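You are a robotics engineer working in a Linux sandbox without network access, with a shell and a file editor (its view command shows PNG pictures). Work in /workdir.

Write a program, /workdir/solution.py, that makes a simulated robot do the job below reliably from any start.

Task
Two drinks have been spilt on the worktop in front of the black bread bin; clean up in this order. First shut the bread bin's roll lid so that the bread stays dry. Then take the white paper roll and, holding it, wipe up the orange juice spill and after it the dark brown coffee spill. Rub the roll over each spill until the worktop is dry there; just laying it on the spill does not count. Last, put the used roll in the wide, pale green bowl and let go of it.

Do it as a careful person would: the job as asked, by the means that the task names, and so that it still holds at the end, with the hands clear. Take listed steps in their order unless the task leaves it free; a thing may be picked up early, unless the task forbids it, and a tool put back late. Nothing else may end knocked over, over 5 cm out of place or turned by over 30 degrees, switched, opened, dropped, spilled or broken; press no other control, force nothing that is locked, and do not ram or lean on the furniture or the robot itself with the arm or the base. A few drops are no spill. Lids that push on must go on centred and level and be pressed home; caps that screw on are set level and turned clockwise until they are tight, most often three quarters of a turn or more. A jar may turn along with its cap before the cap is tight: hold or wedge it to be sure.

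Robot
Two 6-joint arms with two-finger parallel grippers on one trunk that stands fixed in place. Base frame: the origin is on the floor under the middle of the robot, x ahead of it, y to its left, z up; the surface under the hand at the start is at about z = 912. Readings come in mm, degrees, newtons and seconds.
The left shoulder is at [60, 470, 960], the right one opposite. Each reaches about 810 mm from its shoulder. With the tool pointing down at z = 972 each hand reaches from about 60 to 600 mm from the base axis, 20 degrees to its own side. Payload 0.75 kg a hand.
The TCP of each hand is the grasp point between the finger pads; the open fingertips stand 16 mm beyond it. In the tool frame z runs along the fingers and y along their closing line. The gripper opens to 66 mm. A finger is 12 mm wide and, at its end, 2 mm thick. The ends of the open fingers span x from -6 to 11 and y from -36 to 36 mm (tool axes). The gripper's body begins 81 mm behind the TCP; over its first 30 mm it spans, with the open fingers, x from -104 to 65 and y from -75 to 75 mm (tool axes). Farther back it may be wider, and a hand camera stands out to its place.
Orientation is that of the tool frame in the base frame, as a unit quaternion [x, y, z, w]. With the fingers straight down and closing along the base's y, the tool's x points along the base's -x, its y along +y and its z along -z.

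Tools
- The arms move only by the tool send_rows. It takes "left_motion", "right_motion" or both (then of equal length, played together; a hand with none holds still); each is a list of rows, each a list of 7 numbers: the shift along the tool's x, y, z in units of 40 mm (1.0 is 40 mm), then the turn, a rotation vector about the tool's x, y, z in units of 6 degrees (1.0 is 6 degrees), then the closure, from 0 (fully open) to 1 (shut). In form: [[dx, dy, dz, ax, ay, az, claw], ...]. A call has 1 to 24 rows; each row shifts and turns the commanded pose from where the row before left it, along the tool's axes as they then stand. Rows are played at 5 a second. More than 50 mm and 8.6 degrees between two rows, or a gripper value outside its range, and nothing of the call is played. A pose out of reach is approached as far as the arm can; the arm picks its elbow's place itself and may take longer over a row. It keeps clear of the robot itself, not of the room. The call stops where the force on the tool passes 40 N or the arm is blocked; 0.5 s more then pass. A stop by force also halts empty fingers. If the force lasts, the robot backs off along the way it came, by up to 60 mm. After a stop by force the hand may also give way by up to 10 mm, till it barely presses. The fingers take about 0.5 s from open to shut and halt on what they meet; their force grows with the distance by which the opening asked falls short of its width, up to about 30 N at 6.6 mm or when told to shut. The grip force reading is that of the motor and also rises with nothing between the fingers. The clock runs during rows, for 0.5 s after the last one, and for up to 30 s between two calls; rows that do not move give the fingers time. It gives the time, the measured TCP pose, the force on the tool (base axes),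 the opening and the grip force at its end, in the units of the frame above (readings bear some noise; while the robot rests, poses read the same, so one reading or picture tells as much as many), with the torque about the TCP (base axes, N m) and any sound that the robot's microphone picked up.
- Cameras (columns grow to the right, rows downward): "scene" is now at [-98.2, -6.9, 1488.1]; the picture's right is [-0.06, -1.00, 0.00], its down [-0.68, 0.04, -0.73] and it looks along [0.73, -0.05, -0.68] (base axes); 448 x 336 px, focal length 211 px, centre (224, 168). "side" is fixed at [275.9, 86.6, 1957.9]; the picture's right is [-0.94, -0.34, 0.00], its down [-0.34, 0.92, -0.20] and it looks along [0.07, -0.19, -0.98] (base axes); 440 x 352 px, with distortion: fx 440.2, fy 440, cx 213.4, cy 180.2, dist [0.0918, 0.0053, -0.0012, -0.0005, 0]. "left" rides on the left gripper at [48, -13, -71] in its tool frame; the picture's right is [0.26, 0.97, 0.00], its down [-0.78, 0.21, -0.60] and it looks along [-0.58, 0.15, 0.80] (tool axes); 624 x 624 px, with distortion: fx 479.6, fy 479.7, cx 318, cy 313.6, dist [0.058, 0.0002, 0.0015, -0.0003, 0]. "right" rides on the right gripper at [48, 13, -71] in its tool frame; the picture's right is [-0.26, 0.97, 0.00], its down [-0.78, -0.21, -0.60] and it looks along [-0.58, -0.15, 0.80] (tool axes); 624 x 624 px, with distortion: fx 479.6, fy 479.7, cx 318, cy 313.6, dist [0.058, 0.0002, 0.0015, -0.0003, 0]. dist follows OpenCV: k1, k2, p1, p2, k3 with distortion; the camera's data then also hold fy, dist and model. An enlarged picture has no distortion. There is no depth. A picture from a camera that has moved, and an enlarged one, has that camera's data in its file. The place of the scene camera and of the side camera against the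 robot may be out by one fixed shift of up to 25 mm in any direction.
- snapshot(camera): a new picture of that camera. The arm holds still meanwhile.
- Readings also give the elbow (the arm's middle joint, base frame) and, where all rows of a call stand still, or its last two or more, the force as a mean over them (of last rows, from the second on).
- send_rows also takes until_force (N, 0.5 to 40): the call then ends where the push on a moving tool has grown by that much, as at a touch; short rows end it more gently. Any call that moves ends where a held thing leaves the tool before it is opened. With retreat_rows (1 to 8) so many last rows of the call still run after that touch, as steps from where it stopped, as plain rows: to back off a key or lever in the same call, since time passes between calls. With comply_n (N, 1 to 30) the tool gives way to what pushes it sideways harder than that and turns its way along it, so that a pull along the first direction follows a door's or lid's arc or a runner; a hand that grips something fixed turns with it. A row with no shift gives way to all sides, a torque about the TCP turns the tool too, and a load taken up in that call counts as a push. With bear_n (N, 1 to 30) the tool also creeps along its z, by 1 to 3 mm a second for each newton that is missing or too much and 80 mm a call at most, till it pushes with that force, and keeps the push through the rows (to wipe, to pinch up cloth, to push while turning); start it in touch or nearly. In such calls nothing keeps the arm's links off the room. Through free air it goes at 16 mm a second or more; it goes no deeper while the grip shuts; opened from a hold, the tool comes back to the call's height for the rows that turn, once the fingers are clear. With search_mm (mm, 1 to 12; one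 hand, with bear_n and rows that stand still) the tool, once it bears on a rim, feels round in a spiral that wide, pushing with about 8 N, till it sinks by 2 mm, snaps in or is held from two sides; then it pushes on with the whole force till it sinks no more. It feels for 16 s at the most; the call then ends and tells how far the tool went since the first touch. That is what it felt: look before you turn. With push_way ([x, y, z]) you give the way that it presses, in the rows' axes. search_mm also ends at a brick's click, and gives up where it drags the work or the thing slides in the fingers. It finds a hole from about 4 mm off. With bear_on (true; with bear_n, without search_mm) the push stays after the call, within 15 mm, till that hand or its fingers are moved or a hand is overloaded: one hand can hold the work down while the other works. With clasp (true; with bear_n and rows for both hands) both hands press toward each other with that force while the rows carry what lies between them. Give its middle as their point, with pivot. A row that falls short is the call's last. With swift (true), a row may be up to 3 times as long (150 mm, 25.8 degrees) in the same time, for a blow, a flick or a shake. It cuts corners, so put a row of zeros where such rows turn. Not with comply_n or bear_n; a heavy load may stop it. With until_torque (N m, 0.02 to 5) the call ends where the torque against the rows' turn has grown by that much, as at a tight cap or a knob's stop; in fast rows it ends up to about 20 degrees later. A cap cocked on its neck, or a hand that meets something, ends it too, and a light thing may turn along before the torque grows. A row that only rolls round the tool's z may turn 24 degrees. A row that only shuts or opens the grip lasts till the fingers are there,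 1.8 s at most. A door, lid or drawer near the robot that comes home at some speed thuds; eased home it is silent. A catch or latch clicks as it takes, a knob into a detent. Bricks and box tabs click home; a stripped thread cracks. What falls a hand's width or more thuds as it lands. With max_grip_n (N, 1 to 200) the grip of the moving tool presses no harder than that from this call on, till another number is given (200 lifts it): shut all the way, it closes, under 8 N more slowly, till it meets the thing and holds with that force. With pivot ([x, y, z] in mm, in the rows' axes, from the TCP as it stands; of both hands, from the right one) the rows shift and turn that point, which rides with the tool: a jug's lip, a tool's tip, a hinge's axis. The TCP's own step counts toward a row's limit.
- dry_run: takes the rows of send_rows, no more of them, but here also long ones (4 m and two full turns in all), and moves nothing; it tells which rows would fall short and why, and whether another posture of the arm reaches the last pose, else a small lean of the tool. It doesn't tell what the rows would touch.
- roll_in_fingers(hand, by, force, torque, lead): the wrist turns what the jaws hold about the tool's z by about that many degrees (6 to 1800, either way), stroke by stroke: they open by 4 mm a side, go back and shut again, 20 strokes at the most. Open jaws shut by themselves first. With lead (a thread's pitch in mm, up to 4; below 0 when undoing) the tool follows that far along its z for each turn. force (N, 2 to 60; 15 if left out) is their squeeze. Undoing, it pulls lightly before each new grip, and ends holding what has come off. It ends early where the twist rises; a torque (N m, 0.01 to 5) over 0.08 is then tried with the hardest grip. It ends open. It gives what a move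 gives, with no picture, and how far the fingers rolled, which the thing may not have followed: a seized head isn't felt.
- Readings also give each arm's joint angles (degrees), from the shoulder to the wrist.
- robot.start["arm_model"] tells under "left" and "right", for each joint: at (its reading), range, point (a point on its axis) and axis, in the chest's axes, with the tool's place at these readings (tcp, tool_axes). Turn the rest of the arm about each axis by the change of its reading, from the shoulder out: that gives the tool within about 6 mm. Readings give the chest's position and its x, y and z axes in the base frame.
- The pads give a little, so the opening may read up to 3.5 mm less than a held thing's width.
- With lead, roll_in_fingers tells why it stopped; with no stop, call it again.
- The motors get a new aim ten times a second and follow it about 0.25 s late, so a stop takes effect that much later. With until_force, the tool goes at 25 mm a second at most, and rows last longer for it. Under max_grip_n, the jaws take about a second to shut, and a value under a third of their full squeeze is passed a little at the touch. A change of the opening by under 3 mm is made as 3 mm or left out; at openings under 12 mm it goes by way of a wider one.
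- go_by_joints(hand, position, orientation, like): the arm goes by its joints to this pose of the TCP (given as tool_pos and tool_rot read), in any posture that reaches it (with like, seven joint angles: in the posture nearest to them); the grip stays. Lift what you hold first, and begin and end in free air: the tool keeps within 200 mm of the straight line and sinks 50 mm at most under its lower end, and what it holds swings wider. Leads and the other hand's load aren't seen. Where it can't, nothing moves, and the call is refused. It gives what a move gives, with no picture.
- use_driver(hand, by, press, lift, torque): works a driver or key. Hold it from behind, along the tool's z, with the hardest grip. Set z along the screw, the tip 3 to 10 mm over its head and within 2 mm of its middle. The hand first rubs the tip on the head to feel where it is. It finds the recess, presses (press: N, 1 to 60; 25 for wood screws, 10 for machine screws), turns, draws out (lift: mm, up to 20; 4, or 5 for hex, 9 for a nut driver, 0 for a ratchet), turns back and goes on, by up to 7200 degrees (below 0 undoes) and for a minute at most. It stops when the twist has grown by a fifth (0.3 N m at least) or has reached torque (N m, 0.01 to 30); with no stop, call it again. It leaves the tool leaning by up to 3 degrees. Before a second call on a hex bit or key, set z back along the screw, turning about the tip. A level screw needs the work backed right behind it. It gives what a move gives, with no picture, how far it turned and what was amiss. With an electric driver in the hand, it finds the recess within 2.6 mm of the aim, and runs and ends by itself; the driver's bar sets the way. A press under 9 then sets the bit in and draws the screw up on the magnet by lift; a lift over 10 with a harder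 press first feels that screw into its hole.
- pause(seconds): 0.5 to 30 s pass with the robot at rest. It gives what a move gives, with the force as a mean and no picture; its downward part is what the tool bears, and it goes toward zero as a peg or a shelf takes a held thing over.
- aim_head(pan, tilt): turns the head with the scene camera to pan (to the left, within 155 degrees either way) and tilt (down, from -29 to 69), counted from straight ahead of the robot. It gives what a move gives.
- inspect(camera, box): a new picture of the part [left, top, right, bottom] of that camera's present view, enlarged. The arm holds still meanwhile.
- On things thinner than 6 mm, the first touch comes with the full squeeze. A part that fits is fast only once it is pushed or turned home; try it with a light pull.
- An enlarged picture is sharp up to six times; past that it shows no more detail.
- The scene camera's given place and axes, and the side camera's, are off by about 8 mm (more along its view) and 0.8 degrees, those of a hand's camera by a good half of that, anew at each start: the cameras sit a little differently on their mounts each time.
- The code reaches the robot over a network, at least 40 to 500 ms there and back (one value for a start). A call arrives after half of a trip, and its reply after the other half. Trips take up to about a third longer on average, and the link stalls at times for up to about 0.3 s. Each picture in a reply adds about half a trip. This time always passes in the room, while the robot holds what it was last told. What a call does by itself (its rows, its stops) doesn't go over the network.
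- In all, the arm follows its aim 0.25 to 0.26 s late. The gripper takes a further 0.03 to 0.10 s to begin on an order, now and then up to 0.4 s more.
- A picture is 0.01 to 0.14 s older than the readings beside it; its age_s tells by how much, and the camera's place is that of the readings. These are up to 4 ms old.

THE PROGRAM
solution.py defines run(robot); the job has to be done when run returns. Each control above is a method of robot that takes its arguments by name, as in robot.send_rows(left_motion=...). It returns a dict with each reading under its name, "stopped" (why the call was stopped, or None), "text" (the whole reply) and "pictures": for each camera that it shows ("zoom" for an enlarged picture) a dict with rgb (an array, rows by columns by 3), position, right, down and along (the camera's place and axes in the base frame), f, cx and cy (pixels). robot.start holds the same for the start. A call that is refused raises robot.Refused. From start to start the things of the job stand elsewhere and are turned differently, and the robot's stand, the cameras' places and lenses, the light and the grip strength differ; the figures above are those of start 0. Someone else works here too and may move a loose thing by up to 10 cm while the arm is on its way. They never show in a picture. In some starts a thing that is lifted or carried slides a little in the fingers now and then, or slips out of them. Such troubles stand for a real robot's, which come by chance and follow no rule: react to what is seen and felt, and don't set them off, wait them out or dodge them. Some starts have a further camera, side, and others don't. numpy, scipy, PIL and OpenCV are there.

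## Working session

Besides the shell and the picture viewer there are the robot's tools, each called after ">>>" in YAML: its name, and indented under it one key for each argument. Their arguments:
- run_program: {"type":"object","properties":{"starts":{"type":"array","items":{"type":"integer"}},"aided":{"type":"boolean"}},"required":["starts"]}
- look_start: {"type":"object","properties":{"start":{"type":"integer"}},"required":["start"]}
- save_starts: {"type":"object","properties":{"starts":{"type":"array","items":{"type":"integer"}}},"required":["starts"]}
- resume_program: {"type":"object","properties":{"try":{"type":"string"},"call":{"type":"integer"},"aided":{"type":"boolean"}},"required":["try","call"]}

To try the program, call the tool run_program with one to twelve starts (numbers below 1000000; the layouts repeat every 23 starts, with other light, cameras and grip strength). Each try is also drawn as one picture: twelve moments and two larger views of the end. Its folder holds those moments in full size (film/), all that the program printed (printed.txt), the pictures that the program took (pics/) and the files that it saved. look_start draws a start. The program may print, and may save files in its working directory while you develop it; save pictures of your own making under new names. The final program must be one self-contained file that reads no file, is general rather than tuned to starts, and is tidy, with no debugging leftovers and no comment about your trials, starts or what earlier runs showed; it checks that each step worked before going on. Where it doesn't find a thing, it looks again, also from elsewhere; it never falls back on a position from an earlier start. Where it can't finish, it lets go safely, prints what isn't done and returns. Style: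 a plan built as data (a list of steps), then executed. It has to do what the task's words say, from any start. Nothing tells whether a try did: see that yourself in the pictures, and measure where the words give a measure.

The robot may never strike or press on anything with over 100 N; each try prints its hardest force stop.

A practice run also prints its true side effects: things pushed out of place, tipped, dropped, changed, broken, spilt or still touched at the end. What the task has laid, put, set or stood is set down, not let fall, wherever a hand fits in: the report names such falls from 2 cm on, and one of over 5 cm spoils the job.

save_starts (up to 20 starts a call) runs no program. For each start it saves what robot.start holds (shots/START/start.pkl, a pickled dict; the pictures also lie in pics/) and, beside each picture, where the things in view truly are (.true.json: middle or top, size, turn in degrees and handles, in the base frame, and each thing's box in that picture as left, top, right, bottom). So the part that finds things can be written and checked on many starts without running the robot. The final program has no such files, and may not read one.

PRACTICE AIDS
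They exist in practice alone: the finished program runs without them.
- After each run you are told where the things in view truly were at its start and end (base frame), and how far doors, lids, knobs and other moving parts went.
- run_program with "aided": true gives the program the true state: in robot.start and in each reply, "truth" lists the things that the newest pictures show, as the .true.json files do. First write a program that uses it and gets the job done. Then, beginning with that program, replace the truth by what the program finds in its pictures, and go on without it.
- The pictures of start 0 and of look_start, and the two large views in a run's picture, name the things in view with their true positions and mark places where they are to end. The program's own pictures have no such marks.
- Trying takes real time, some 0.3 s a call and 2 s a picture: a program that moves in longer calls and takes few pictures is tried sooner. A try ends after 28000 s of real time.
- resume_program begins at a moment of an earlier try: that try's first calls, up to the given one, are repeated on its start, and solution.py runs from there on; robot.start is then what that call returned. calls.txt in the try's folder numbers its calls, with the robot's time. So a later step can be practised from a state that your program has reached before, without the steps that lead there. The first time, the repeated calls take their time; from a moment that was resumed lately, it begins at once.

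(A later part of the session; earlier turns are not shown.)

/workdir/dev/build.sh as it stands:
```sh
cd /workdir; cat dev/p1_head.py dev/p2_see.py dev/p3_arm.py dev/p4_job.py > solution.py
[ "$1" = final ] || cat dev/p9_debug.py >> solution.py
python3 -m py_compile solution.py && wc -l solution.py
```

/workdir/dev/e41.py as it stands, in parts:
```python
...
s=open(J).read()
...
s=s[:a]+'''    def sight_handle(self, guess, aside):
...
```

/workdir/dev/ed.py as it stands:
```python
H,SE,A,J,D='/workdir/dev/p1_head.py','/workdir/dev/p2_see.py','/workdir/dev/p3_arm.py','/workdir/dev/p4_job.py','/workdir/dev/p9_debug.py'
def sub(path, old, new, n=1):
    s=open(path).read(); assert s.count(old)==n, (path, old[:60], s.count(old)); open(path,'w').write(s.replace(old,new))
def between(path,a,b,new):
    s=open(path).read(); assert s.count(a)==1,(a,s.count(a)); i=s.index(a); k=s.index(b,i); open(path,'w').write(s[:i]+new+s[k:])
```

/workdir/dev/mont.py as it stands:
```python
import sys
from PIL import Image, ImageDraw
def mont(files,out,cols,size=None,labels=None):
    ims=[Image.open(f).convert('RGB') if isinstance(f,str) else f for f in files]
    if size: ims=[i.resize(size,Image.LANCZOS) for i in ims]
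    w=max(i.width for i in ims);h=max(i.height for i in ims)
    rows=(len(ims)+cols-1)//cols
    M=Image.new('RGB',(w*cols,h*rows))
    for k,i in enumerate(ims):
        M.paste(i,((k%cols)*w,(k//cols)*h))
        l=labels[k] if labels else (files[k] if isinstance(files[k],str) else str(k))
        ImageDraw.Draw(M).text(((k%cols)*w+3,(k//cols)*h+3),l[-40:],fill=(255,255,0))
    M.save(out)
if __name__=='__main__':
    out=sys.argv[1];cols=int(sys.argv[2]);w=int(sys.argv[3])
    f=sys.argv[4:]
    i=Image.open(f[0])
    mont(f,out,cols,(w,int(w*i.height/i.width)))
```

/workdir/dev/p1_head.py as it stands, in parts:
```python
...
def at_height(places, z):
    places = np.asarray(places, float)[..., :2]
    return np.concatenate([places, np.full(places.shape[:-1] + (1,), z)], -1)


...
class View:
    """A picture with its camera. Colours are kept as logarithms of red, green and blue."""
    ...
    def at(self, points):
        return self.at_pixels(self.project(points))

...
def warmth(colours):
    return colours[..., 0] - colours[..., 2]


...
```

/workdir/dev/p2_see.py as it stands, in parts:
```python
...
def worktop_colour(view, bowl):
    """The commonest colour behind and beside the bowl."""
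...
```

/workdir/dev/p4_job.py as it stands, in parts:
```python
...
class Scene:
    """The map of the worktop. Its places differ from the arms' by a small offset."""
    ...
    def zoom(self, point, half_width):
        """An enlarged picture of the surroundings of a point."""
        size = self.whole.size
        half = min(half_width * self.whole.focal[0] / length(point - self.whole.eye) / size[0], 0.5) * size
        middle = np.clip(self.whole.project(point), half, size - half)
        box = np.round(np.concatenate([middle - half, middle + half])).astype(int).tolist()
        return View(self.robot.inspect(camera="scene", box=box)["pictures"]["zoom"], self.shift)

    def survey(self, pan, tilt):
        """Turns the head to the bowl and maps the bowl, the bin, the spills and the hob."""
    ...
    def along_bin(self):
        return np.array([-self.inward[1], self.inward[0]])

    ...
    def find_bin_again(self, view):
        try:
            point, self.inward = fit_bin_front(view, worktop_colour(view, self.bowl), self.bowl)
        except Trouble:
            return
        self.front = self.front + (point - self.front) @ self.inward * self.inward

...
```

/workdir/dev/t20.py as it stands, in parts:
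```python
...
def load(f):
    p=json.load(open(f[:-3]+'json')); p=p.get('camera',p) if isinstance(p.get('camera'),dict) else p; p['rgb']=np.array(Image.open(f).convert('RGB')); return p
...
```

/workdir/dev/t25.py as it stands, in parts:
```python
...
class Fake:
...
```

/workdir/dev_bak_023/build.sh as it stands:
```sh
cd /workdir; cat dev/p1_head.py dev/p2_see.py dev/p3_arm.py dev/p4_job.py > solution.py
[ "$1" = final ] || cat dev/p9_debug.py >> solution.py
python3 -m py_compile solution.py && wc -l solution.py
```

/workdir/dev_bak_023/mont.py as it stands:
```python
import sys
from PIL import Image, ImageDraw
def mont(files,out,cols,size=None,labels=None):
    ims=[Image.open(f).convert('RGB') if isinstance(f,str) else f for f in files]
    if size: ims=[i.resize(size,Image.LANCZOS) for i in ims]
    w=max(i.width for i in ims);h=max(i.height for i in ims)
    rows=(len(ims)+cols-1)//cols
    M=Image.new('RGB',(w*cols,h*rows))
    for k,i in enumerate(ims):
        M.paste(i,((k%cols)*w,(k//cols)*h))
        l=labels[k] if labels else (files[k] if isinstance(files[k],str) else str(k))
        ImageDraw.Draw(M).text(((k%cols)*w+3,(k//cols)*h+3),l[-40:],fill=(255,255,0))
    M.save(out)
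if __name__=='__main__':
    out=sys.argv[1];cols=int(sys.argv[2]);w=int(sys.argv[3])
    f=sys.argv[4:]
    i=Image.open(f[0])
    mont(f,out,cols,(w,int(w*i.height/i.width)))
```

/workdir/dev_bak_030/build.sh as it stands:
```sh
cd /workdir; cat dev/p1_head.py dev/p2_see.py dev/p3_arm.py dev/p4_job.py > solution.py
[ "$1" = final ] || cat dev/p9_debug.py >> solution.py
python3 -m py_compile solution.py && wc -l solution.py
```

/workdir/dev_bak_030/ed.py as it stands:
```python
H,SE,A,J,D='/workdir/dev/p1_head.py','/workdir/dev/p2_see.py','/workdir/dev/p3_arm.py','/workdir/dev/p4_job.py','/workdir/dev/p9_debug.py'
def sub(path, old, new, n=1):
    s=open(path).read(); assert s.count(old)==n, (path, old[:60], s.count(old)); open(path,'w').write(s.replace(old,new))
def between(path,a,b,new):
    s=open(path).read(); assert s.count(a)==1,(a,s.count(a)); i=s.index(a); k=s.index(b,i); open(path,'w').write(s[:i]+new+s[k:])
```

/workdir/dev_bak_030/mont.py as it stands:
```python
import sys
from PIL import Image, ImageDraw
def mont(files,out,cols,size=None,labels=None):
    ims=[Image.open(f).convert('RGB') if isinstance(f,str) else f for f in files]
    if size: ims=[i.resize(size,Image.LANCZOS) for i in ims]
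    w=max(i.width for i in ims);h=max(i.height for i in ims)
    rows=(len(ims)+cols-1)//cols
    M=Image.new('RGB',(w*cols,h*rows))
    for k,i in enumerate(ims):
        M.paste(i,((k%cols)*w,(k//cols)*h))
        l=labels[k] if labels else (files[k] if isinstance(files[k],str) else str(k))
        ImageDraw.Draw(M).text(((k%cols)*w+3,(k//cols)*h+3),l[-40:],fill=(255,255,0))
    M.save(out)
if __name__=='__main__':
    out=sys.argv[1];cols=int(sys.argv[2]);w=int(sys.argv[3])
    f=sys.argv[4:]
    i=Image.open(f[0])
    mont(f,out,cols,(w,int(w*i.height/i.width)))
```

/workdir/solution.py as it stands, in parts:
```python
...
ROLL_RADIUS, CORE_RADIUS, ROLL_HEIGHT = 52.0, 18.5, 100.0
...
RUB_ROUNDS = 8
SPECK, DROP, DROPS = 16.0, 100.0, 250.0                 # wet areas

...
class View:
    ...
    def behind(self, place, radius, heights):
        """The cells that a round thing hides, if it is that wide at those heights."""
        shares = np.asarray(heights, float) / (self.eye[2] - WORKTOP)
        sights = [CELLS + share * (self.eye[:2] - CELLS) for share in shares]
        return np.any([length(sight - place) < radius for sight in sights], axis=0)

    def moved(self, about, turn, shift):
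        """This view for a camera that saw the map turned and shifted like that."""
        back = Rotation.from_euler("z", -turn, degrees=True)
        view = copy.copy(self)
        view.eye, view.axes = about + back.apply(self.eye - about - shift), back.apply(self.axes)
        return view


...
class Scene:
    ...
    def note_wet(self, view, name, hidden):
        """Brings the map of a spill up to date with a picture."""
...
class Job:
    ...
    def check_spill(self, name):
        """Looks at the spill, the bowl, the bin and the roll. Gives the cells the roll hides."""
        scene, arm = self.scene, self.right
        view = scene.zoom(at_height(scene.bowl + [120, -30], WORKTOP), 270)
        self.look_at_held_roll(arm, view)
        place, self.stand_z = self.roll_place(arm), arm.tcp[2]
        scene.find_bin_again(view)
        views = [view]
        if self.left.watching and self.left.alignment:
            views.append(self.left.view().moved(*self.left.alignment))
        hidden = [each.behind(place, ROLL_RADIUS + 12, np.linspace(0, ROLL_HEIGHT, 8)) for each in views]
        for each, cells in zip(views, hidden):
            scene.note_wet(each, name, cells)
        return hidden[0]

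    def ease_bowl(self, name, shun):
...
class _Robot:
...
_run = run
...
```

>>> run_program:
  starts: [116,111,114,117,123,48]
  aided: true

```text
start 116: the program ran to its end; ended at 34 s after 21 calls; force stops 0; side effects: toilet roll4 was laid on the spill, not wiped over it; picture: runs/032_start116/film.png
truly, at the start (base frame, mm): bread bin roll middle [822.0, -175.0, 1076.0], turned to 48.0 degrees (shut 0.0, open 68.0); toilet roll middle [410.0, 20.0, 962.0], turned -6.0 degrees; pasta bowl4 top [390.0, -170.0, 919.0], turned 0.0 degrees; checked tea towel middle [418.0, 390.0, 982.0], its own corners [[427.0, 264.0, 931.0], [443.0, 476.0, 920.0], [399.0, 515.0, 969.0], [411.0, 284.0, 941.0]], 25% lying open; pasta bowl middle [390.0, -170.0, 935.0], turned 0.0 degrees; food tub middle [535.0, 463.0, 978.0], turned 0.0 degrees; food tub middle [535.0, 465.0, 961.0], turned 0.0 degrees; glass middle [588.0, 303.0, 978.0], turned 0.0 degrees; dish rack middle [627.0, 395.0, 976.0], turned 0.0 degrees; washing machine power button middle [299.0, -289.0, 776.0], slid to -0.0 (shut 0.0, open 2.0); washing machine program dial middle [291.0, -66.0, 776.0], turned to -0.0 degrees (shut 0.0, open 315.0); washing machine start button middle [299.0, -344.0, 776.0], slid to -0.0 (shut 0.0, open 2.0); mixing bowl middle [700.0, 467.0, 983.0], turned 0.0 degrees
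truly, at the end (base frame, mm): bread bin roll middle [720.0, -175.0, 1037.0], turned to -0.0 degrees (shut 0.0, open 68.0); toilet roll middle [410.0, 20.0, 962.0], turned -6.0 degrees; pasta bowl4 top [390.0, -170.0, 919.0], turned 0.0 degrees; checked tea towel middle [418.0, 390.0, 982.0], its own corners [[427.0, 264.0, 931.0], [443.0, 476.0, 920.0], [399.0, 515.0, 969.0], [411.0, 284.0, 941.0]], 25% lying open; food tub middle [535.0, 463.0, 978.0], turned 0.0 degrees; food tub middle [535.0, 465.0, 961.0], turned 0.0 degrees; glass middle [588.0, 303.0, 978.0], turned 0.0 degrees; pasta bowl middle [390.0, -170.0, 935.0], turned 0.0 degrees; oven function knob middle [318.0, -550.0, 788.0], turned to 0.0 degrees (shut 0.0, open 270.0); dish rack middle [627.0, 395.0, 976.0], turned 0.0 degrees; mixing bowl middle [700.0, 467.0, 983.0], turned 0.0 degrees
truly, parts that move: bread bin roll turns from 0 (shut) to 68 (open) degrees: 48 at the start, -0 to 48 on the way, -0 at the end; washing machine power button slides from 0 (shut) to 2 (open) mm: -0 at the start, -0 to -0 on the way, -0 at the end; washing machine program dial turns from 0 (shut) to 315 (open) degrees: -0 at the start, -0 to -0 on the way, -0 at the end; washing machine start button slides from 0 (shut) to 2 (open) mm: -0 at the start, -0 to -0 on the way, -0 at the end; oven function knob turns from 0 (shut) to 270 (open) degrees: 0 at the start, 0 to 0 on the way, 0 at the end; left wall socket switch turns from -7 (shut) to 7 (open) degrees: 7 at the start, 7 to 7 on the way, 7 at the end
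Done.

start 111: the program ran to its end; ended at 32 s after 21 calls; force stops 0; side effects: toilet roll4 was laid on the spill, not wiped over it; picture: runs/032_start111/film.png
truly, at the start (base frame, mm): bread bin roll middle [822.0, -175.0, 1076.0], turned to 48.0 degrees (shut 0.0, open 68.0); toilet roll middle [504.0, 30.0, 962.0], turned -169.0 degrees; pasta bowl4 top [390.0, -170.0, 919.0], turned 0.0 degrees; checked tea towel middle [418.0, 390.0, 982.0], its own corners [[427.0, 264.0, 931.0], [443.0, 476.0, 920.0], [399.0, 515.0, 969.0], [411.0, 284.0, 941.0]], 25% lying open; pasta bowl middle [390.0, -170.0, 935.0], turned 0.0 degrees; food tub middle [535.0, 463.0, 978.0], turned 0.0 degrees; food tub middle [535.0, 465.0, 961.0], turned 0.0 degrees; glass middle [588.0, 303.0, 978.0], turned 0.0 degrees; dish rack middle [627.0, 395.0, 976.0], turned 0.0 degrees; washing machine power button middle [299.0, -289.0, 776.0], slid to -0.0 (shut 0.0, open 2.0); washing machine program dial middle [291.0, -66.0, 776.0], turned to -0.0 degrees (shut 0.0, open 315.0); washing machine start button middle [299.0, -344.0, 776.0], slid to -0.0 (shut 0.0, open 2.0); mixing bowl middle [700.0, 467.0, 983.0], turned 0.0 degrees
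truly, at the end (base frame, mm): bread bin roll middle [720.0, -175.0, 1037.0], turned to -0.0 degrees (shut 0.0, open 68.0); toilet roll middle [504.0, 30.0, 962.0], turned -169.0 degrees; pasta bowl4 top [390.0, -170.0, 919.0], turned 0.0 degrees; checked tea towel middle [418.0, 390.0, 982.0], its own corners [[427.0, 264.0, 931.0], [443.0, 476.0, 920.0], [399.0, 515.0, 969.0], [411.0, 284.0, 941.0]], 25% lying open; food tub middle [535.0, 463.0, 978.0], turned 0.0 degrees; food tub middle [535.0, 465.0, 961.0], turned 0.0 degrees; glass middle [588.0, 303.0, 978.0], turned 0.0 degrees; oven function knob middle [318.0, -550.0, 788.0], turned to 0.0 degrees (shut 0.0, open 270.0); pasta bowl middle [390.0, -170.0, 935.0], turned 0.0 degrees; dish rack middle [627.0, 395.0, 976.0], turned 0.0 degrees; mixing bowl middle [700.0, 467.0, 983.0], turned 0.0 degrees
truly, parts that move: bread bin roll turns from 0 (shut) to 68 (open) degrees: 48 at the start, -0 to 48 on the way, -0 at the end; washing machine power button slides from 0 (shut) to 2 (open) mm: -0 at the start, -0 to -0 on the way, -0 at the end; washing machine program dial turns from 0 (shut) to 315 (open) degrees: -0 at the start, -0 to -0 on the way, -0 at the end; washing machine start button slides from 0 (shut) to 2 (open) mm: -0 at the start, -0 to -0 on the way, -0 at the end; oven function knob turns from 0 (shut) to 270 (open) degrees: 0 at the start, 0 to 0 on the way, 0 at the end; left wall socket switch turns from -7 (shut) to 7 (open) degrees: 7 at the start, 7 to 7 on the way, 7 at the end; right wall socket switch turns from -7 (shut) to 7 (open) degrees: 7 at the start, 7 to 7 on the way, 7 at the end
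Done.

start 114: the program ran to its end; ended at 31 s after 21 calls; force stops 0; side effects: toilet roll4 was laid on the spill, not wiped over it; picture: runs/032_start114/film.png
truly, at the start (base frame, mm): bread bin roll middle [772.0, -175.0, 1076.0], turned to 48.0 degrees (shut 0.0, open 68.0); toilet roll middle [384.0, 41.0, 962.0], turned -29.0 degrees; pasta bowl4 top [348.0, -163.0, 919.0], turned 93.0 degrees; checked tea towel middle [368.0, 390.0, 982.0], its own corners [[377.0, 264.0, 931.0], [393.0, 476.0, 920.0], [349.0, 515.0, 969.0], [361.0, 284.0, 941.0]], 25% lying open; food tub middle [485.0, 463.0, 978.0], turned 0.0 degrees; pasta bowl middle [348.0, -163.0, 935.0], turned 93.0 degrees; food tub middle [485.0, 465.0, 961.0], turned 0.0 degrees; glass middle [538.0, 303.0, 978.0], turned 0.0 degrees; dish rack middle [577.0, 395.0, 976.0], turned 0.0 degrees; mixing bowl middle [650.0, 467.0, 983.0], turned 0.0 degrees; dish brush middle [677.0, 645.0, 1030.0], turned 1.0 degrees; bowl middle [650.0, 322.0, 964.0], turned 0.0 degrees
truly, at the end (base frame, mm): bread bin roll middle [670.0, -175.0, 1037.0], turned to -0.0 degrees (shut 0.0, open 68.0); toilet roll middle [384.0, 41.0, 962.0], turned -29.0 degrees; pasta bowl4 top [348.0, -163.0, 919.0], turned 93.0 degrees; checked tea towel middle [368.0, 390.0, 982.0], its own corners [[377.0, 264.0, 931.0], [393.0, 476.0, 920.0], [349.0, 515.0, 969.0], [361.0, 284.0, 941.0]], 25% lying open; food tub middle [485.0, 463.0, 978.0], turned 0.0 degrees; food tub middle [485.0, 465.0, 961.0], turned 0.0 degrees; glass middle [538.0, 303.0, 978.0], turned 0.0 degrees; dish rack middle [577.0, 395.0, 976.0], turned 0.0 degrees; pasta bowl middle [348.0, -163.0, 935.0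], turned 93.0 degrees; mixing bowl middle [650.0, 467.0, 983.0], turned 0.0 degrees; oven function knob middle [268.0, -550.0, 788.0], turned to 0.0 degrees (shut 0.0, open 270.0); large frying pan middle [592.0, -530.0, 954.0], turned 154.0 degrees; dish brush middle [677.0, 645.0, 1030.0], turned 1.0 degrees; bowl middle [650.0, 322.0, 964.0], turned 0.0 degrees
truly, parts that move: bread bin roll turns from 0 (shut) to 68 (open) degrees: 48 at the start, -0 to 48 on the way, -0 at the end; oven function knob turns from 0 (shut) to 270 (open) degrees: 0 at the start, 0 to 0 on the way, 0 at the end; washing machine start button slides from 0 (shut) to 2 (open) mm: -0 at the start, -0 to -0 on the way, -0 at the end; left wall socket switch turns from -7 (shut) to 7 (open) degrees: 7 at the start, 7 to 7 on the way, 7 at the end; right wall socket switch turns from -7 (shut) to 7 (open) degrees: 7 at the start, 7 to 7 on the way, 7 at the end
Done.

start 117: the program ran to its end; ended at 39 s after 22 calls; force stops 0; side effects: toilet roll4 was laid on the spill, not wiped over it; picture: runs/032_start117/film.png
truly, at the start (base frame, mm): bread bin roll middle [822.0, -175.0, 1076.0], turned to 48.0 degrees (shut 0.0, open 68.0); toilet roll middle [366.0, 52.0, 962.0], turned 174.0 degrees; pasta bowl4 top [397.0, -162.0, 919.0], turned 83.0 degrees; checked tea towel middle [418.0, 390.0, 982.0], its own corners [[427.0, 264.0, 931.0], [443.0, 476.0, 920.0], [399.0, 515.0, 969.0], [411.0, 284.0, 941.0]], 25% lying open; pasta bowl middle [397.0, -162.0, 935.0], turned 83.0 degrees; food tub middle [535.0, 463.0, 978.0], turned 0.0 degrees; food tub middle [535.0, 465.0, 961.0], turned 0.0 degrees; glass middle [588.0, 303.0, 978.0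], turned 0.0 degrees; dish rack middle [627.0, 395.0, 976.0], turned 0.0 degrees; washing machine power button middle [299.0, -289.0, 776.0], slid to -0.0 (shut 0.0, open 2.0); washing machine program dial middle [291.0, -66.0, 776.0], turned to -0.0 degrees (shut 0.0, open 315.0); washing machine start button middle [299.0, -344.0, 776.0], slid to -0.0 (shut 0.0, open 2.0); mixing bowl middle [700.0, 467.0, 983.0], turned 0.0 degrees
truly, at the end (base frame, mm): bread bin roll middle [720.0, -175.0, 1037.0], turned to -0.0 degrees (shut 0.0, open 68.0); toilet roll middle [366.0, 52.0, 962.0], turned 174.0 degrees; pasta bowl4 top [397.0, -162.0, 919.0], turned 83.0 degrees; checked tea towel middle [418.0, 390.0, 982.0], its own corners [[427.0, 264.0, 931.0], [443.0, 476.0, 920.0], [399.0, 515.0, 969.0], [411.0, 284.0, 941.0]], 25% lying open; food tub middle [535.0, 463.0, 978.0], turned 0.0 degrees; food tub middle [535.0, 465.0, 961.0], turned 0.0 degrees; glass middle [588.0, 303.0, 978.0], turned 0.0 degrees; oven function knob middle [318.0, -550.0, 788.0], turned to 0.0 degrees (shut 0.0, open 270.0); pasta bowl middle [397.0, -162.0, 935.0], turned 83.0 degrees; dish rack middle [627.0, 395.0, 976.0], turned 0.0 degrees; mixing bowl middle [700.0, 467.0, 983.0], turned 0.0 degrees
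truly, parts that move: bread bin roll turns from 0 (shut) to 68 (open) degrees: 48 at the start, -0 to 48.9 on the way, -0 at the end; washing machine power button slides from 0 (shut) to 2 (open) mm: -0 at the start, -0 to -0 on the way, -0 at the end; washing machine program dial turns from 0 (shut) to 315 (open) degrees: -0 at the start, -0 to -0 on the way, -0 at the end; washing machine start button slides from 0 (shut) to 2 (open) mm: -0 at the start, -0 to -0 on the way, -0 at the end; oven function knob turns from 0 (shut) to 270 (open) degrees: 0 at the start, 0 to 0 on the way, 0 at the end; left wall socket switch turns from -7 (shut) to 7 (open) degrees: 7 at the start, 7 to 7 on the way, 7 at the end; right wall socket switch turns from -7 (shut) to 7 (open) degrees: 7 at the start, 7 to 7 on the way, 7 at the end
Done.

start 123: the program ran to its end; ended at 35 s after 21 calls; force stops 0; side effects: toilet roll4 was laid on the spill, not wiped over it; picture: runs/032_start123/film.png
truly, at the start (base frame, mm): bread bin roll middle [822.0, -175.0, 1076.0], turned to 48.0 degrees (shut 0.0, open 68.0); toilet roll middle [362.0, 62.0, 962.0], turned 86.0 degrees; pasta bowl4 top [390.0, -170.0, 919.0], turned 0.0 degrees; checked tea towel middle [418.0, 390.0, 982.0], its own corners [[427.0, 264.0, 931.0], [443.0, 476.0, 920.0], [399.0, 515.0, 969.0], [411.0, 284.0, 941.0]], 25% lying open; pasta bowl middle [390.0, -170.0, 935.0], turned 0.0 degrees; food tub middle [535.0, 463.0, 978.0], turned 0.0 degrees; food tub middle [535.0, 465.0, 961.0], turned 0.0 degrees; glass middle [588.0, 303.0, 978.0], turned 0.0 degrees; washing machine power button middle [299.0, -289.0, 776.0], slid to -0.0 (shut 0.0, open 2.0); dish rack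 middle [627.0, 395.0, 976.0], turned 0.0 degrees; washing machine program dial middle [291.0, -66.0, 776.0], turned to -0.0 degrees (shut 0.0, open 315.0); washing machine start button middle [299.0, -344.0, 776.0], slid to -0.0 (shut 0.0, open 2.0); mixing bowl middle [700.0, 467.0, 983.0], turned 0.0 degrees
truly, at the end (base frame, mm): bread bin roll middle [720.0, -175.0, 1037.0], turned to -0.0 degrees (shut 0.0, open 68.0); toilet roll middle [362.0, 62.0, 962.0], turned 86.0 degrees; pasta bowl4 top [390.0, -170.0, 919.0], turned 0.0 degrees; checked tea towel middle [418.0, 390.0, 982.0], its own corners [[427.0, 264.0, 931.0], [443.0, 476.0, 920.0], [399.0, 515.0, 969.0], [411.0, 284.0, 941.0]], 25% lying open; food tub middle [535.0, 463.0, 978.0], turned 0.0 degrees; food tub middle [535.0, 465.0, 961.0], turned 0.0 degrees; glass middle [588.0, 303.0, 978.0], turned 0.0 degrees; pasta bowl middle [390.0, -170.0, 935.0], turned 0.0 degrees; oven function knob middle [318.0, -550.0, 788.0], turned to 0.0 degrees (shut 0.0, open 270.0); dish rack middle [627.0, 395.0, 976.0], turned 0.0 degrees; mixing bowl middle [700.0, 467.0, 983.0], turned 0.0 degrees
truly, parts that move: bread bin roll turns from 0 (shut) to 68 (open) degrees: 48 at the start, -0 to 48 on the way, -0 at the end; washing machine power button slides from 0 (shut) to 2 (open) mm: -0 at the start, -0 to -0 on the way, -0 at the end; washing machine program dial turns from 0 (shut) to 315 (open) degrees: -0 at the start, -0 to -0 on the way, -0 at the end; washing machine start button slides from 0 (shut) to 2 (open) mm: -0 at the start, -0 to -0 on the way, -0 at the end; oven function knob turns from 0 (shut) to 270 (open) degrees: 0 at the start, 0 to 0 on the way, 0 at the end; left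 wall socket switch turns from -7 (shut) to 7 (open) degrees: 7 at the start, 7 to 7 on the way, 7 at the end
Done.

start 48: the program ran to its end; ended at 35 s after 22 calls; force stops 0; side effects: toilet roll4 was laid on the spill, not wiped over it; picture: runs/032_start48/film.png
truly, at the start (base frame, mm): bread bin roll middle [822.0, -175.0, 1076.0], turned to 48.0 degrees (shut 0.0, open 68.0); toilet roll middle [366.0, 52.0, 962.0], turned 174.0 degrees; pasta bowl4 top [397.0, -162.0, 919.0], turned 83.0 degrees; checked tea towel middle [418.0, 390.0, 982.0], its own corners [[427.0, 264.0, 931.0], [443.0, 476.0, 920.0], [399.0, 515.0, 969.0], [411.0, 284.0, 941.0]], 25% lying open; pasta bowl middle [397.0, -162.0, 935.0], turned 83.0 degrees; food tub middle [535.0, 463.0, 978.0], turned 0.0 degrees; food tub middle [535.0, 465.0, 961.0], turned 0.0 degrees; glass middle [588.0, 303.0, 978.0], turned 0.0 degrees; washing machine power button middle [299.0, -289.0, 776.0], slid to -0.0 (shut 0.0, open 2.0); dish rack middle [627.0, 395.0, 976.0], turned 0.0 degrees; washing machine start button middle [299.0, -344.0, 776.0], slid to -0.0 (shut 0.0, open 2.0); washing machine program dial middle [291.0, -66.0, 776.0], turned to -0.0 degrees (shut 0.0, open 315.0); mixing bowl middle [700.0, 467.0, 983.0], turned 0.0 degrees
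truly, at the end (base frame, mm): bread bin roll middle [720.0, -175.0, 1037.0], turned to -0.0 degrees (shut 0.0, open 68.0); toilet roll middle [366.0, 52.0, 962.0], turned 174.0 degrees; pasta bowl4 top [397.0, -162.0, 919.0], turned 83.0 degrees; checked tea towel middle [418.0, 390.0, 982.0], its own corners [[427.0, 264.0, 931.0], [443.0, 476.0, 920.0], [399.0, 515.0, 969.0], [411.0, 284.0, 941.0]], 25% lying open; food tub middle [535.0, 463.0, 978.0], turned 0.0 degrees; food tub middle [535.0, 465.0, 961.0], turned 0.0 degrees; glass middle [588.0, 303.0, 978.0], turned 0.0 degrees; oven function knob middle [318.0, -550.0, 788.0], turned to 0.0 degrees (shut 0.0, open 270.0); pasta bowl middle [397.0, -162.0, 935.0], turned 83.0 degrees; dish rack middle [627.0, 395.0, 976.0], turned 0.0 degrees; mixing bowl middle [700.0, 467.0, 983.0], turned 0.0 degrees
truly, parts that move: bread bin roll turns from 0 (shut) to 68 (open) degrees: 48 at the start, -0 to 48.4 on the way, -0 at the end; washing machine power button slides from 0 (shut) to 2 (open) mm: -0 at the start, -0 to -0 on the way, -0 at the end; washing machine start button slides from 0 (shut) to 2 (open) mm: -0 at the start, -0 to -0 on the way, -0 at the end; washing machine program dial turns from 0 (shut) to 315 (open) degrees: -0 at the start, -0 to -0 on the way, -0 at the end; oven function knob turns from 0 (shut) to 270 (open) degrees: 0 at the start, 0 to 0 on the way, 0 at the end; left wall socket switch turns from -7 (shut) to 7 (open) degrees: 7 at the start, 7 to 7 on the way, 7 at the end; washing machine soap drawer slides from 0 (shut) to 200 (open) mm: 0 at the start, 0 to 0 on the way, 0 at the end
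Done.
```

```bash
cd /workdir; python3 dev/ends.py 030; cat dev/ends.py
```

```text
# usage: ends.py runprefix  -> last zoom (and under-rim look) of each run
import sys,glob,os; sys.path.insert(0,'/workdir/dev')
from mont import mont; from PIL import Image
ims=[];lab=[]
for d in sorted(glob.glob('/workdir/runs/'+sys.argv[1]+'*')):
    z=sorted(glob.glob(d+'/pics/*zoom.png'),key=lambda f:int(os.path.basename(f).split('_')[0]))[-1]
    r=sorted(glob.glob(d+'/pics/*right.png'),key=lambda f:int(os.path.basename(f).split('_')[0]))[-1]
    ims+= [Image.open(z).convert('RGB').resize((400,300)),Image.open(r).convert('RGB').crop((0,0,624,468)).resize((400,300))]; lab+=[d.split('/')[-1],'']
mont(ims,'/workdir/dev/m1.png',4,labels=lab)
```

View /workdir/dev/m1.png

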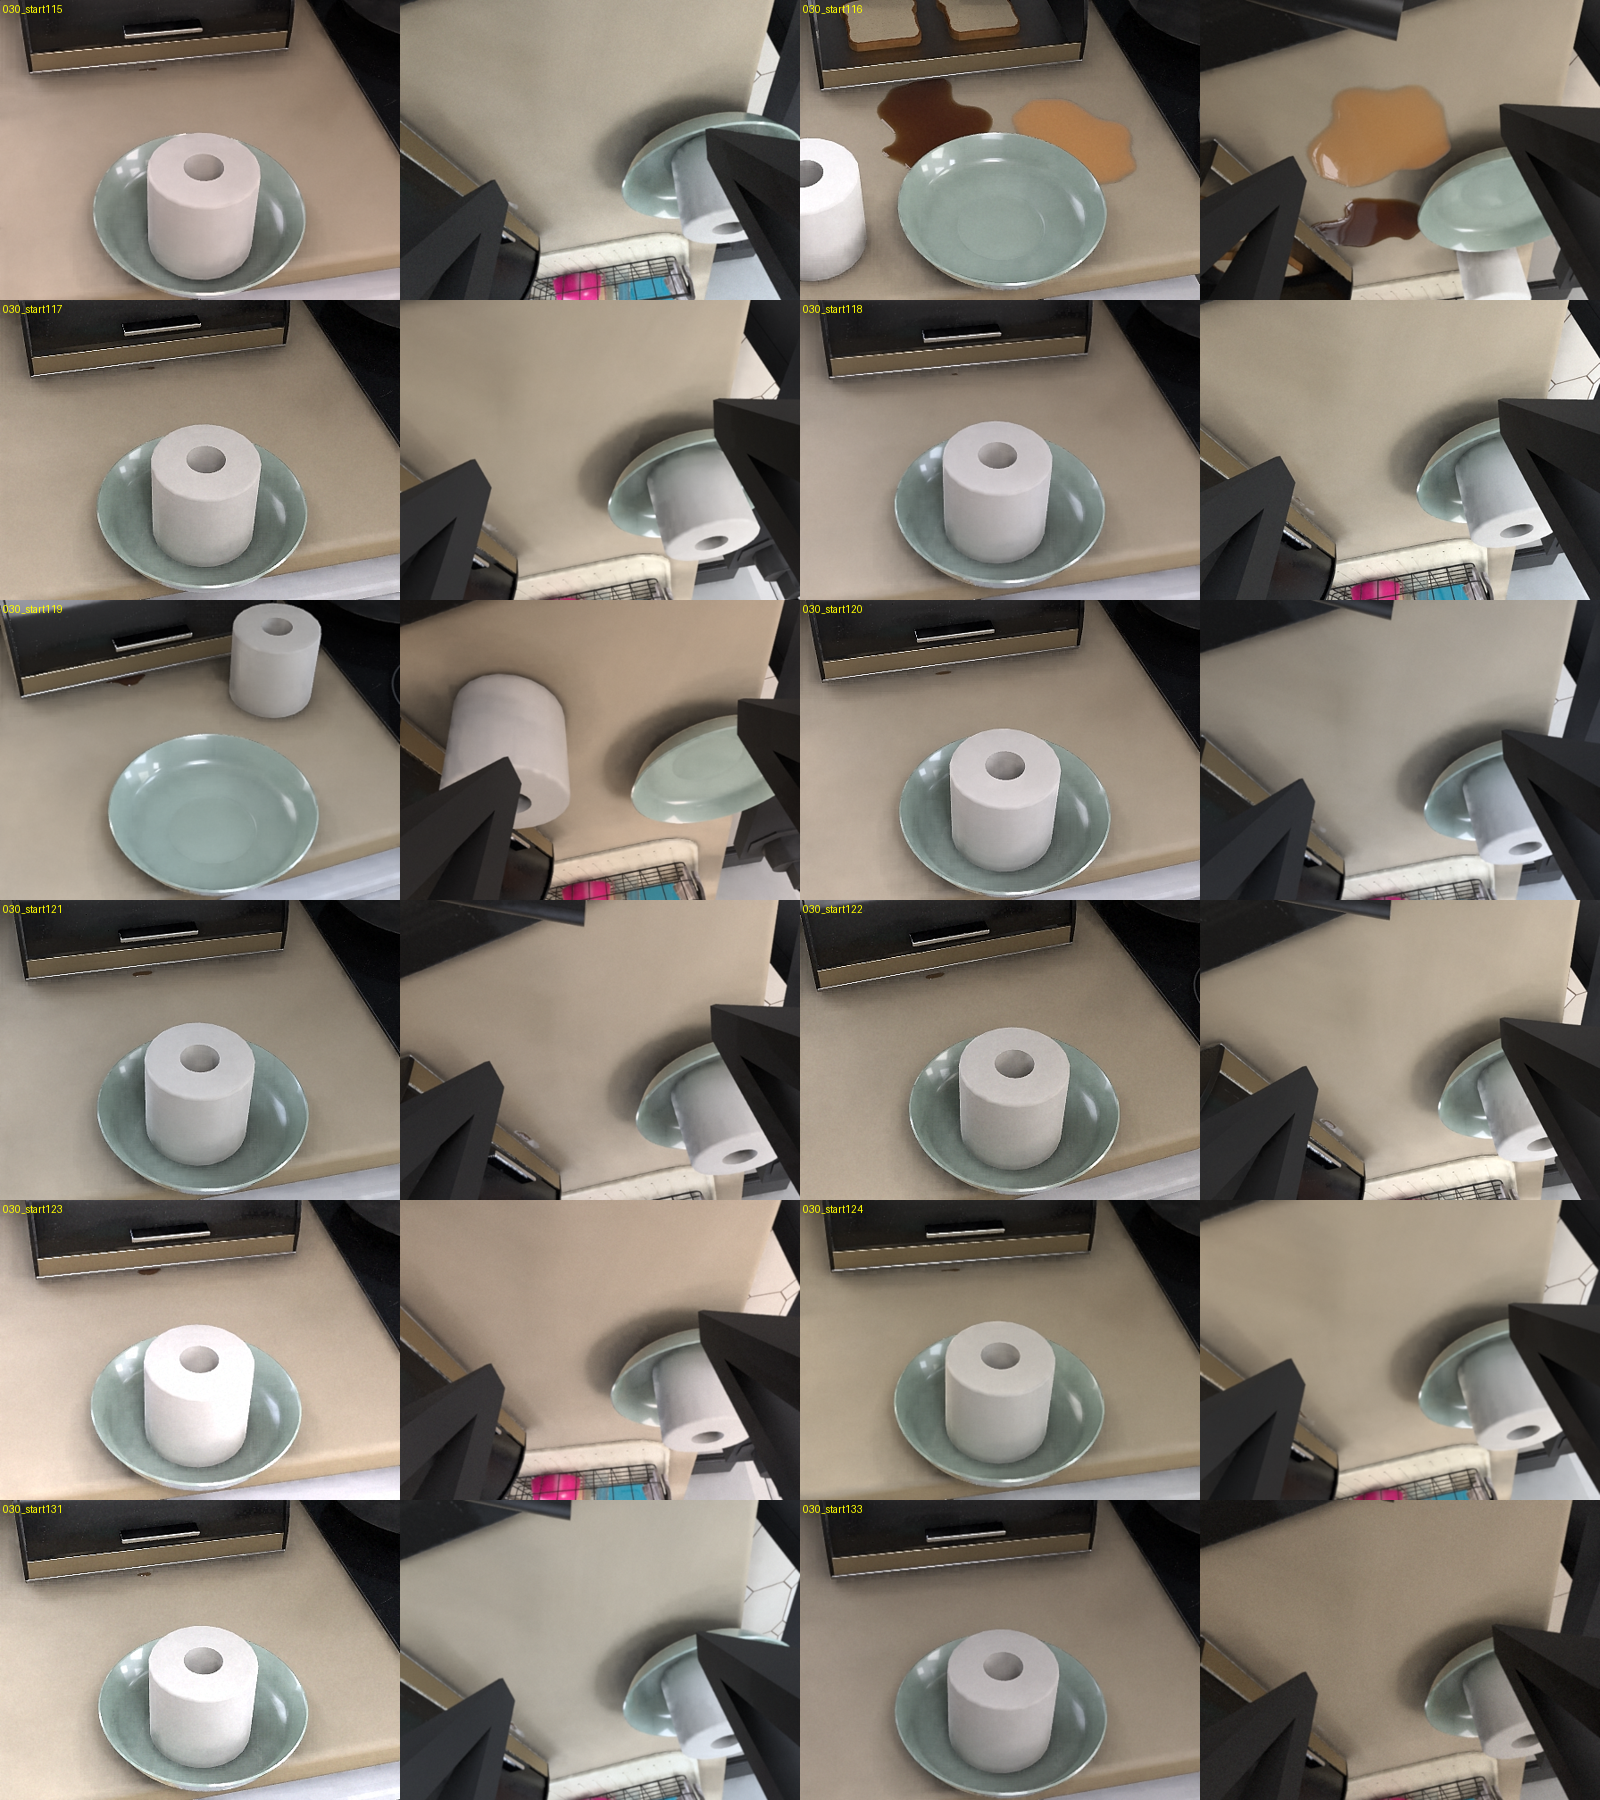

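```bash
cd /workdir; grep -n "check_spill\|look_round\|< shut_lid\|> rub\|fit_roll" runs/030_start123/log.txt | cut -c1-170 | tail -22; ls runs/030_start123/ runs/030_start123/pics | tr '\n' ' '; cat > dev/t30.py <<'EOF'
from t25 import *
from PIL import ImageDraw
def go(d):
    r=Fake(d); s=Scene(r); s.survey(0,0); f0=s.front.copy()
    z=sorted(glob.glob(d+'/pics/*zoom.png'))
    out=[]
    for f in (z[1],z[-1]):
        v=View(load(f),s.shift); s.find_bin_again(v); w=worktop_colour(v,s.bowl)
        t=np.arange(-70,70,0.33); dd=np.arange(15,-45,-0.33)
        P=at_height(s.front+dd[:,None,None]*s.inward-t[None,:,None]*s.along_bin(),912)
        c=v.at(P); im=np.clip((np.exp(np.nan_to_num(c))-8)*1.5,0,255).astype(np.uint8)
        wet=warmth(c-w)>0.22; e=wet&~ndimage.binary_erosion(wet); im[e]=(255,0,0)
        for k,col in((0,(255,255,255)),(-6,(0,255,0)),(-12,(0,255,255)),(-16,(255,255,0))): im[np.argmin(abs(dd-k)),::6]=col
        out.append(Image.fromarray(im))
    return out
if __name__=='__main__':
    from multiprocessing import Pool
    ds=[d for d in sorted(glob.glob('/workdir/runs/%s_*'%sys.argv[1])) if '116' not in d]
    res=Pool(6).map(go,ds)
    mont([i for r in res for i in r],'/workdir/dev/m1.png',4,labels=[d[-3:] for d in ds for _ in 'ab'])
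EOF
cd dev; python3 t30.py 030
```

```text
118:> check_spill juice
121:< fit_roll [ 527.8 -247.2] -3
123:< check_spill [9049] off [ -9.9 -12.4] z 1014.1 bowl [ 393.2 -151.5] front [ 663.4 -156.6] 0.0 {'juice': 768, 'coffee': 12100}
131:> check_spill juice
134:< fit_roll [ 482.9 -300.2] 6
136:< check_spill [8836] off [ -5.9 -12.4] z 1014.7 bowl [ 380.2 -132.5] front [ 663.2 -156.6] -0.2 {'juice': 768, 'coffee': 12100}
138:> rub juice coffee [192] 4
147:> check_spill juice
150:< fit_roll [ 515.9 -322.4] 0
152:< check_spill [9119] off [-5.9 -9.9] z 1013.7 bowl [ 379.7 -132.5] front [ 663.1 -156.6] -0.2 {'juice': 0, 'coffee': 12100}
154:> check_spill juice
157:< fit_roll [ 511.9 -239.3] -3
159:< check_spill [8898] off [-5.9 -9.9] z 1014.4 bowl [ 380.2 -132.5] front [ 663.6 -156.6] 0.0 {'juice': 0, 'coffee': 12100}
163:> check_spill coffee
166:< fit_roll [ 507.3 -232.8] 0
168:< check_spill [8826] off [ -4.4 -12.4] z 1013.4 bowl [ 379.7 -132.5] front [ 663.1 -156.5] -0.3 {'juice': 0, 'coffee': 12748}
175:> rub coffee None [4069] 6
196:> check_spill coffee
199:< fit_roll [ 574.1 -300.3] 6
203:< check_spill [9471] off [ -2.9 -12.4] z 1007.1 bowl [ 379.7 -132.5] front [ 663.  -156.5] -0.3 {'juice': 0, 'coffee': 0}
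239:< fit_roll [ 374.5 -132.5] 0
244:< shut_lid None off [ -2.9 -12.4] z 1007.1 bowl [ 379.2 -132.5] front [ 662.6 -156.7] 0.0 {'juice': 0, 'coffee': 0}
runs/030_start123/: calls.txt film film.png log.txt map_011.png map_053.png map_069.png map_071.png map_078.png map_085.png map_087.png map_089.png map_091.png map_111.png pics printed.txt solution.py  runs/030_start123/pics: 000_left.json 000_left.png 000_right.json 000_right.png 000_scene.json 000_scene.png 000_side.json 000_side.png 005_scene.json 005_scene.png 007_scene.json 007_scene.png 008_zoom.json 008_zoom.png 009_scene.json 009_scene.png 010_zoom.json 010_zoom.png 012_right.json 012_right.png 016_zoom.json 016_zoom.png 019_right.json 019_right.png 034_zoom.json 034_zoom.png 036_scene.json 036_scene.png 037_zoom.json 037_zoom.png 039_right.json 039_right.png 043_right.json 043_right.png 046_right.json 046_right.png 049_zoom.json 049_zoom.png 067_zoom.json 067_zoom.png 091_zoom.json 091_zoom.png 093_zoom.json 093_zoom.png 097_zoom.json 097_zoom.png 099_zoom.json 099_zoom.png 102_zoom.json 102_zoom.png 111_zoom.json 111_zoom.png 113_zoom.json 113_zoom.png 115_zoom.json 115_zoom.png 118_left.json 118_left.png 142_zoom.json 142_zoom.png 143_left.json 143_left.png 149_zoom.json 149_zoom.png 151_zoom.json 151_zoom.png 153_zoom.json 153_zoom.png 155_zoom.json 155_zoom.png 157_zoom.json 157_zoom.png 160_zoom.json 160_zoom.png 163_zoom.json 163_zoom.png 173_scene.json 173_scene.png 174_zoom.json 174_zoom.png 175_zoom.json 175_zoom.png 176_zoom.json 176_zoom.png 178_right.json 178_right.png 
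```

View /workdir/dev/m1.png

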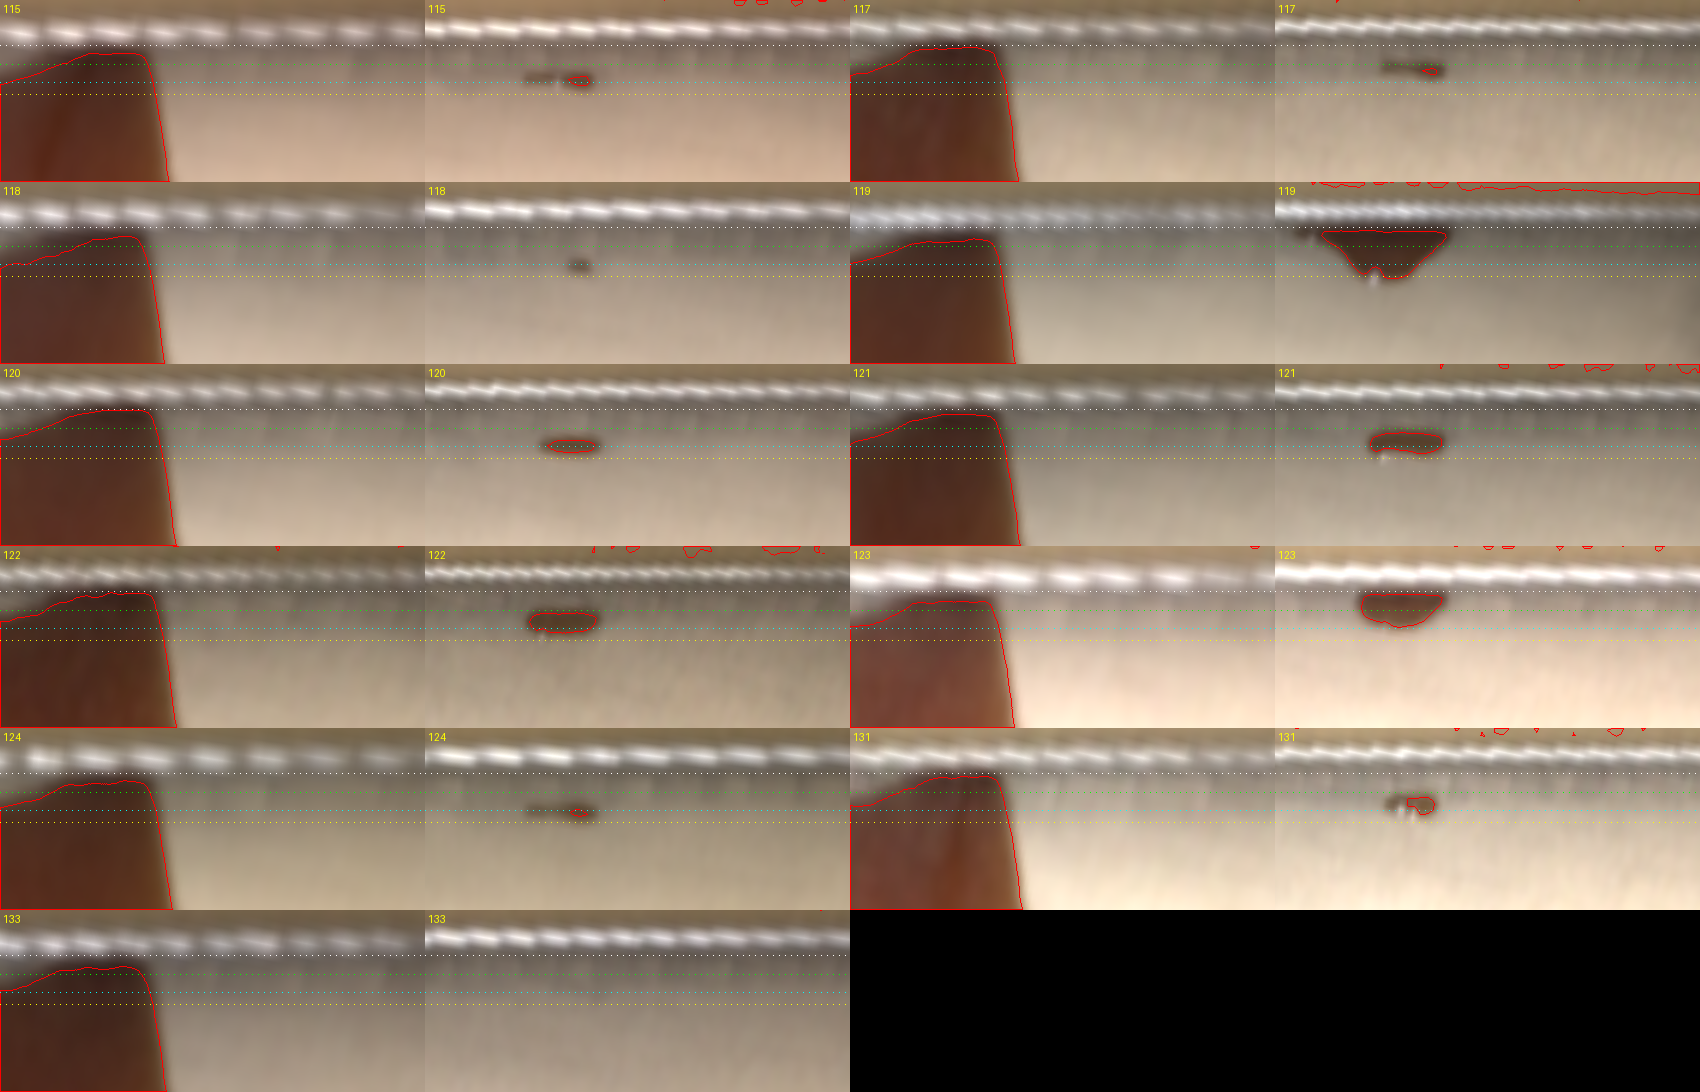

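```bash
cd /workdir/dev; cat > e42.py <<'EOF'
from ed import *
sub(J,'''        views = [view]
        if self.left.watching and self.left.alignment:
            views.append(self.left.view().moved(*self.left.alignment))
        hidden = [each.behind(place, ROLL_RADIUS + 12, np.linspace(0, ROLL_HEIGHT, 8)) for each in views]
        for each, cells in zip(views, hidden):
            scene.note_wet(each, name, cells)
        return hidden[0]
''','''        views = [view]                  # the head's picture has the last word
        if self.left.watching and self.left.alignment:
            views.insert(0, self.left.view().moved(*self.left.alignment))
        for view in views:
            hidden = view.behind(place, ROLL_RADIUS + 12, np.linspace(0, ROLL_HEIGHT, 8))
            scene.note_wet(view, name, hidden)
        return hidden
''')
sub(H,"16.0, 100.0, 250.0 ","16.0, 40.0, 250.0  ")
EOF
python3 e42.py; cd ..; bash dev/build.sh; cat >> solution.py <<'EOF'
PLAN = [PLAN[0], PLAN[2], PLAN[3]]
_ir = Job.in_reach
def _ir2(self, arm, places, turn, tilt, spare, lift=0.0):
    return _ir(self, arm, places, turn, tilt, spare + (45 if arm is self.right and tilt == 36 and spare in (6, 30) else 0), lift)
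Job.in_reach = _ir2
def run(robot): _run(_Robot(robot))
EOF
```

```text
1231 solution.py
```

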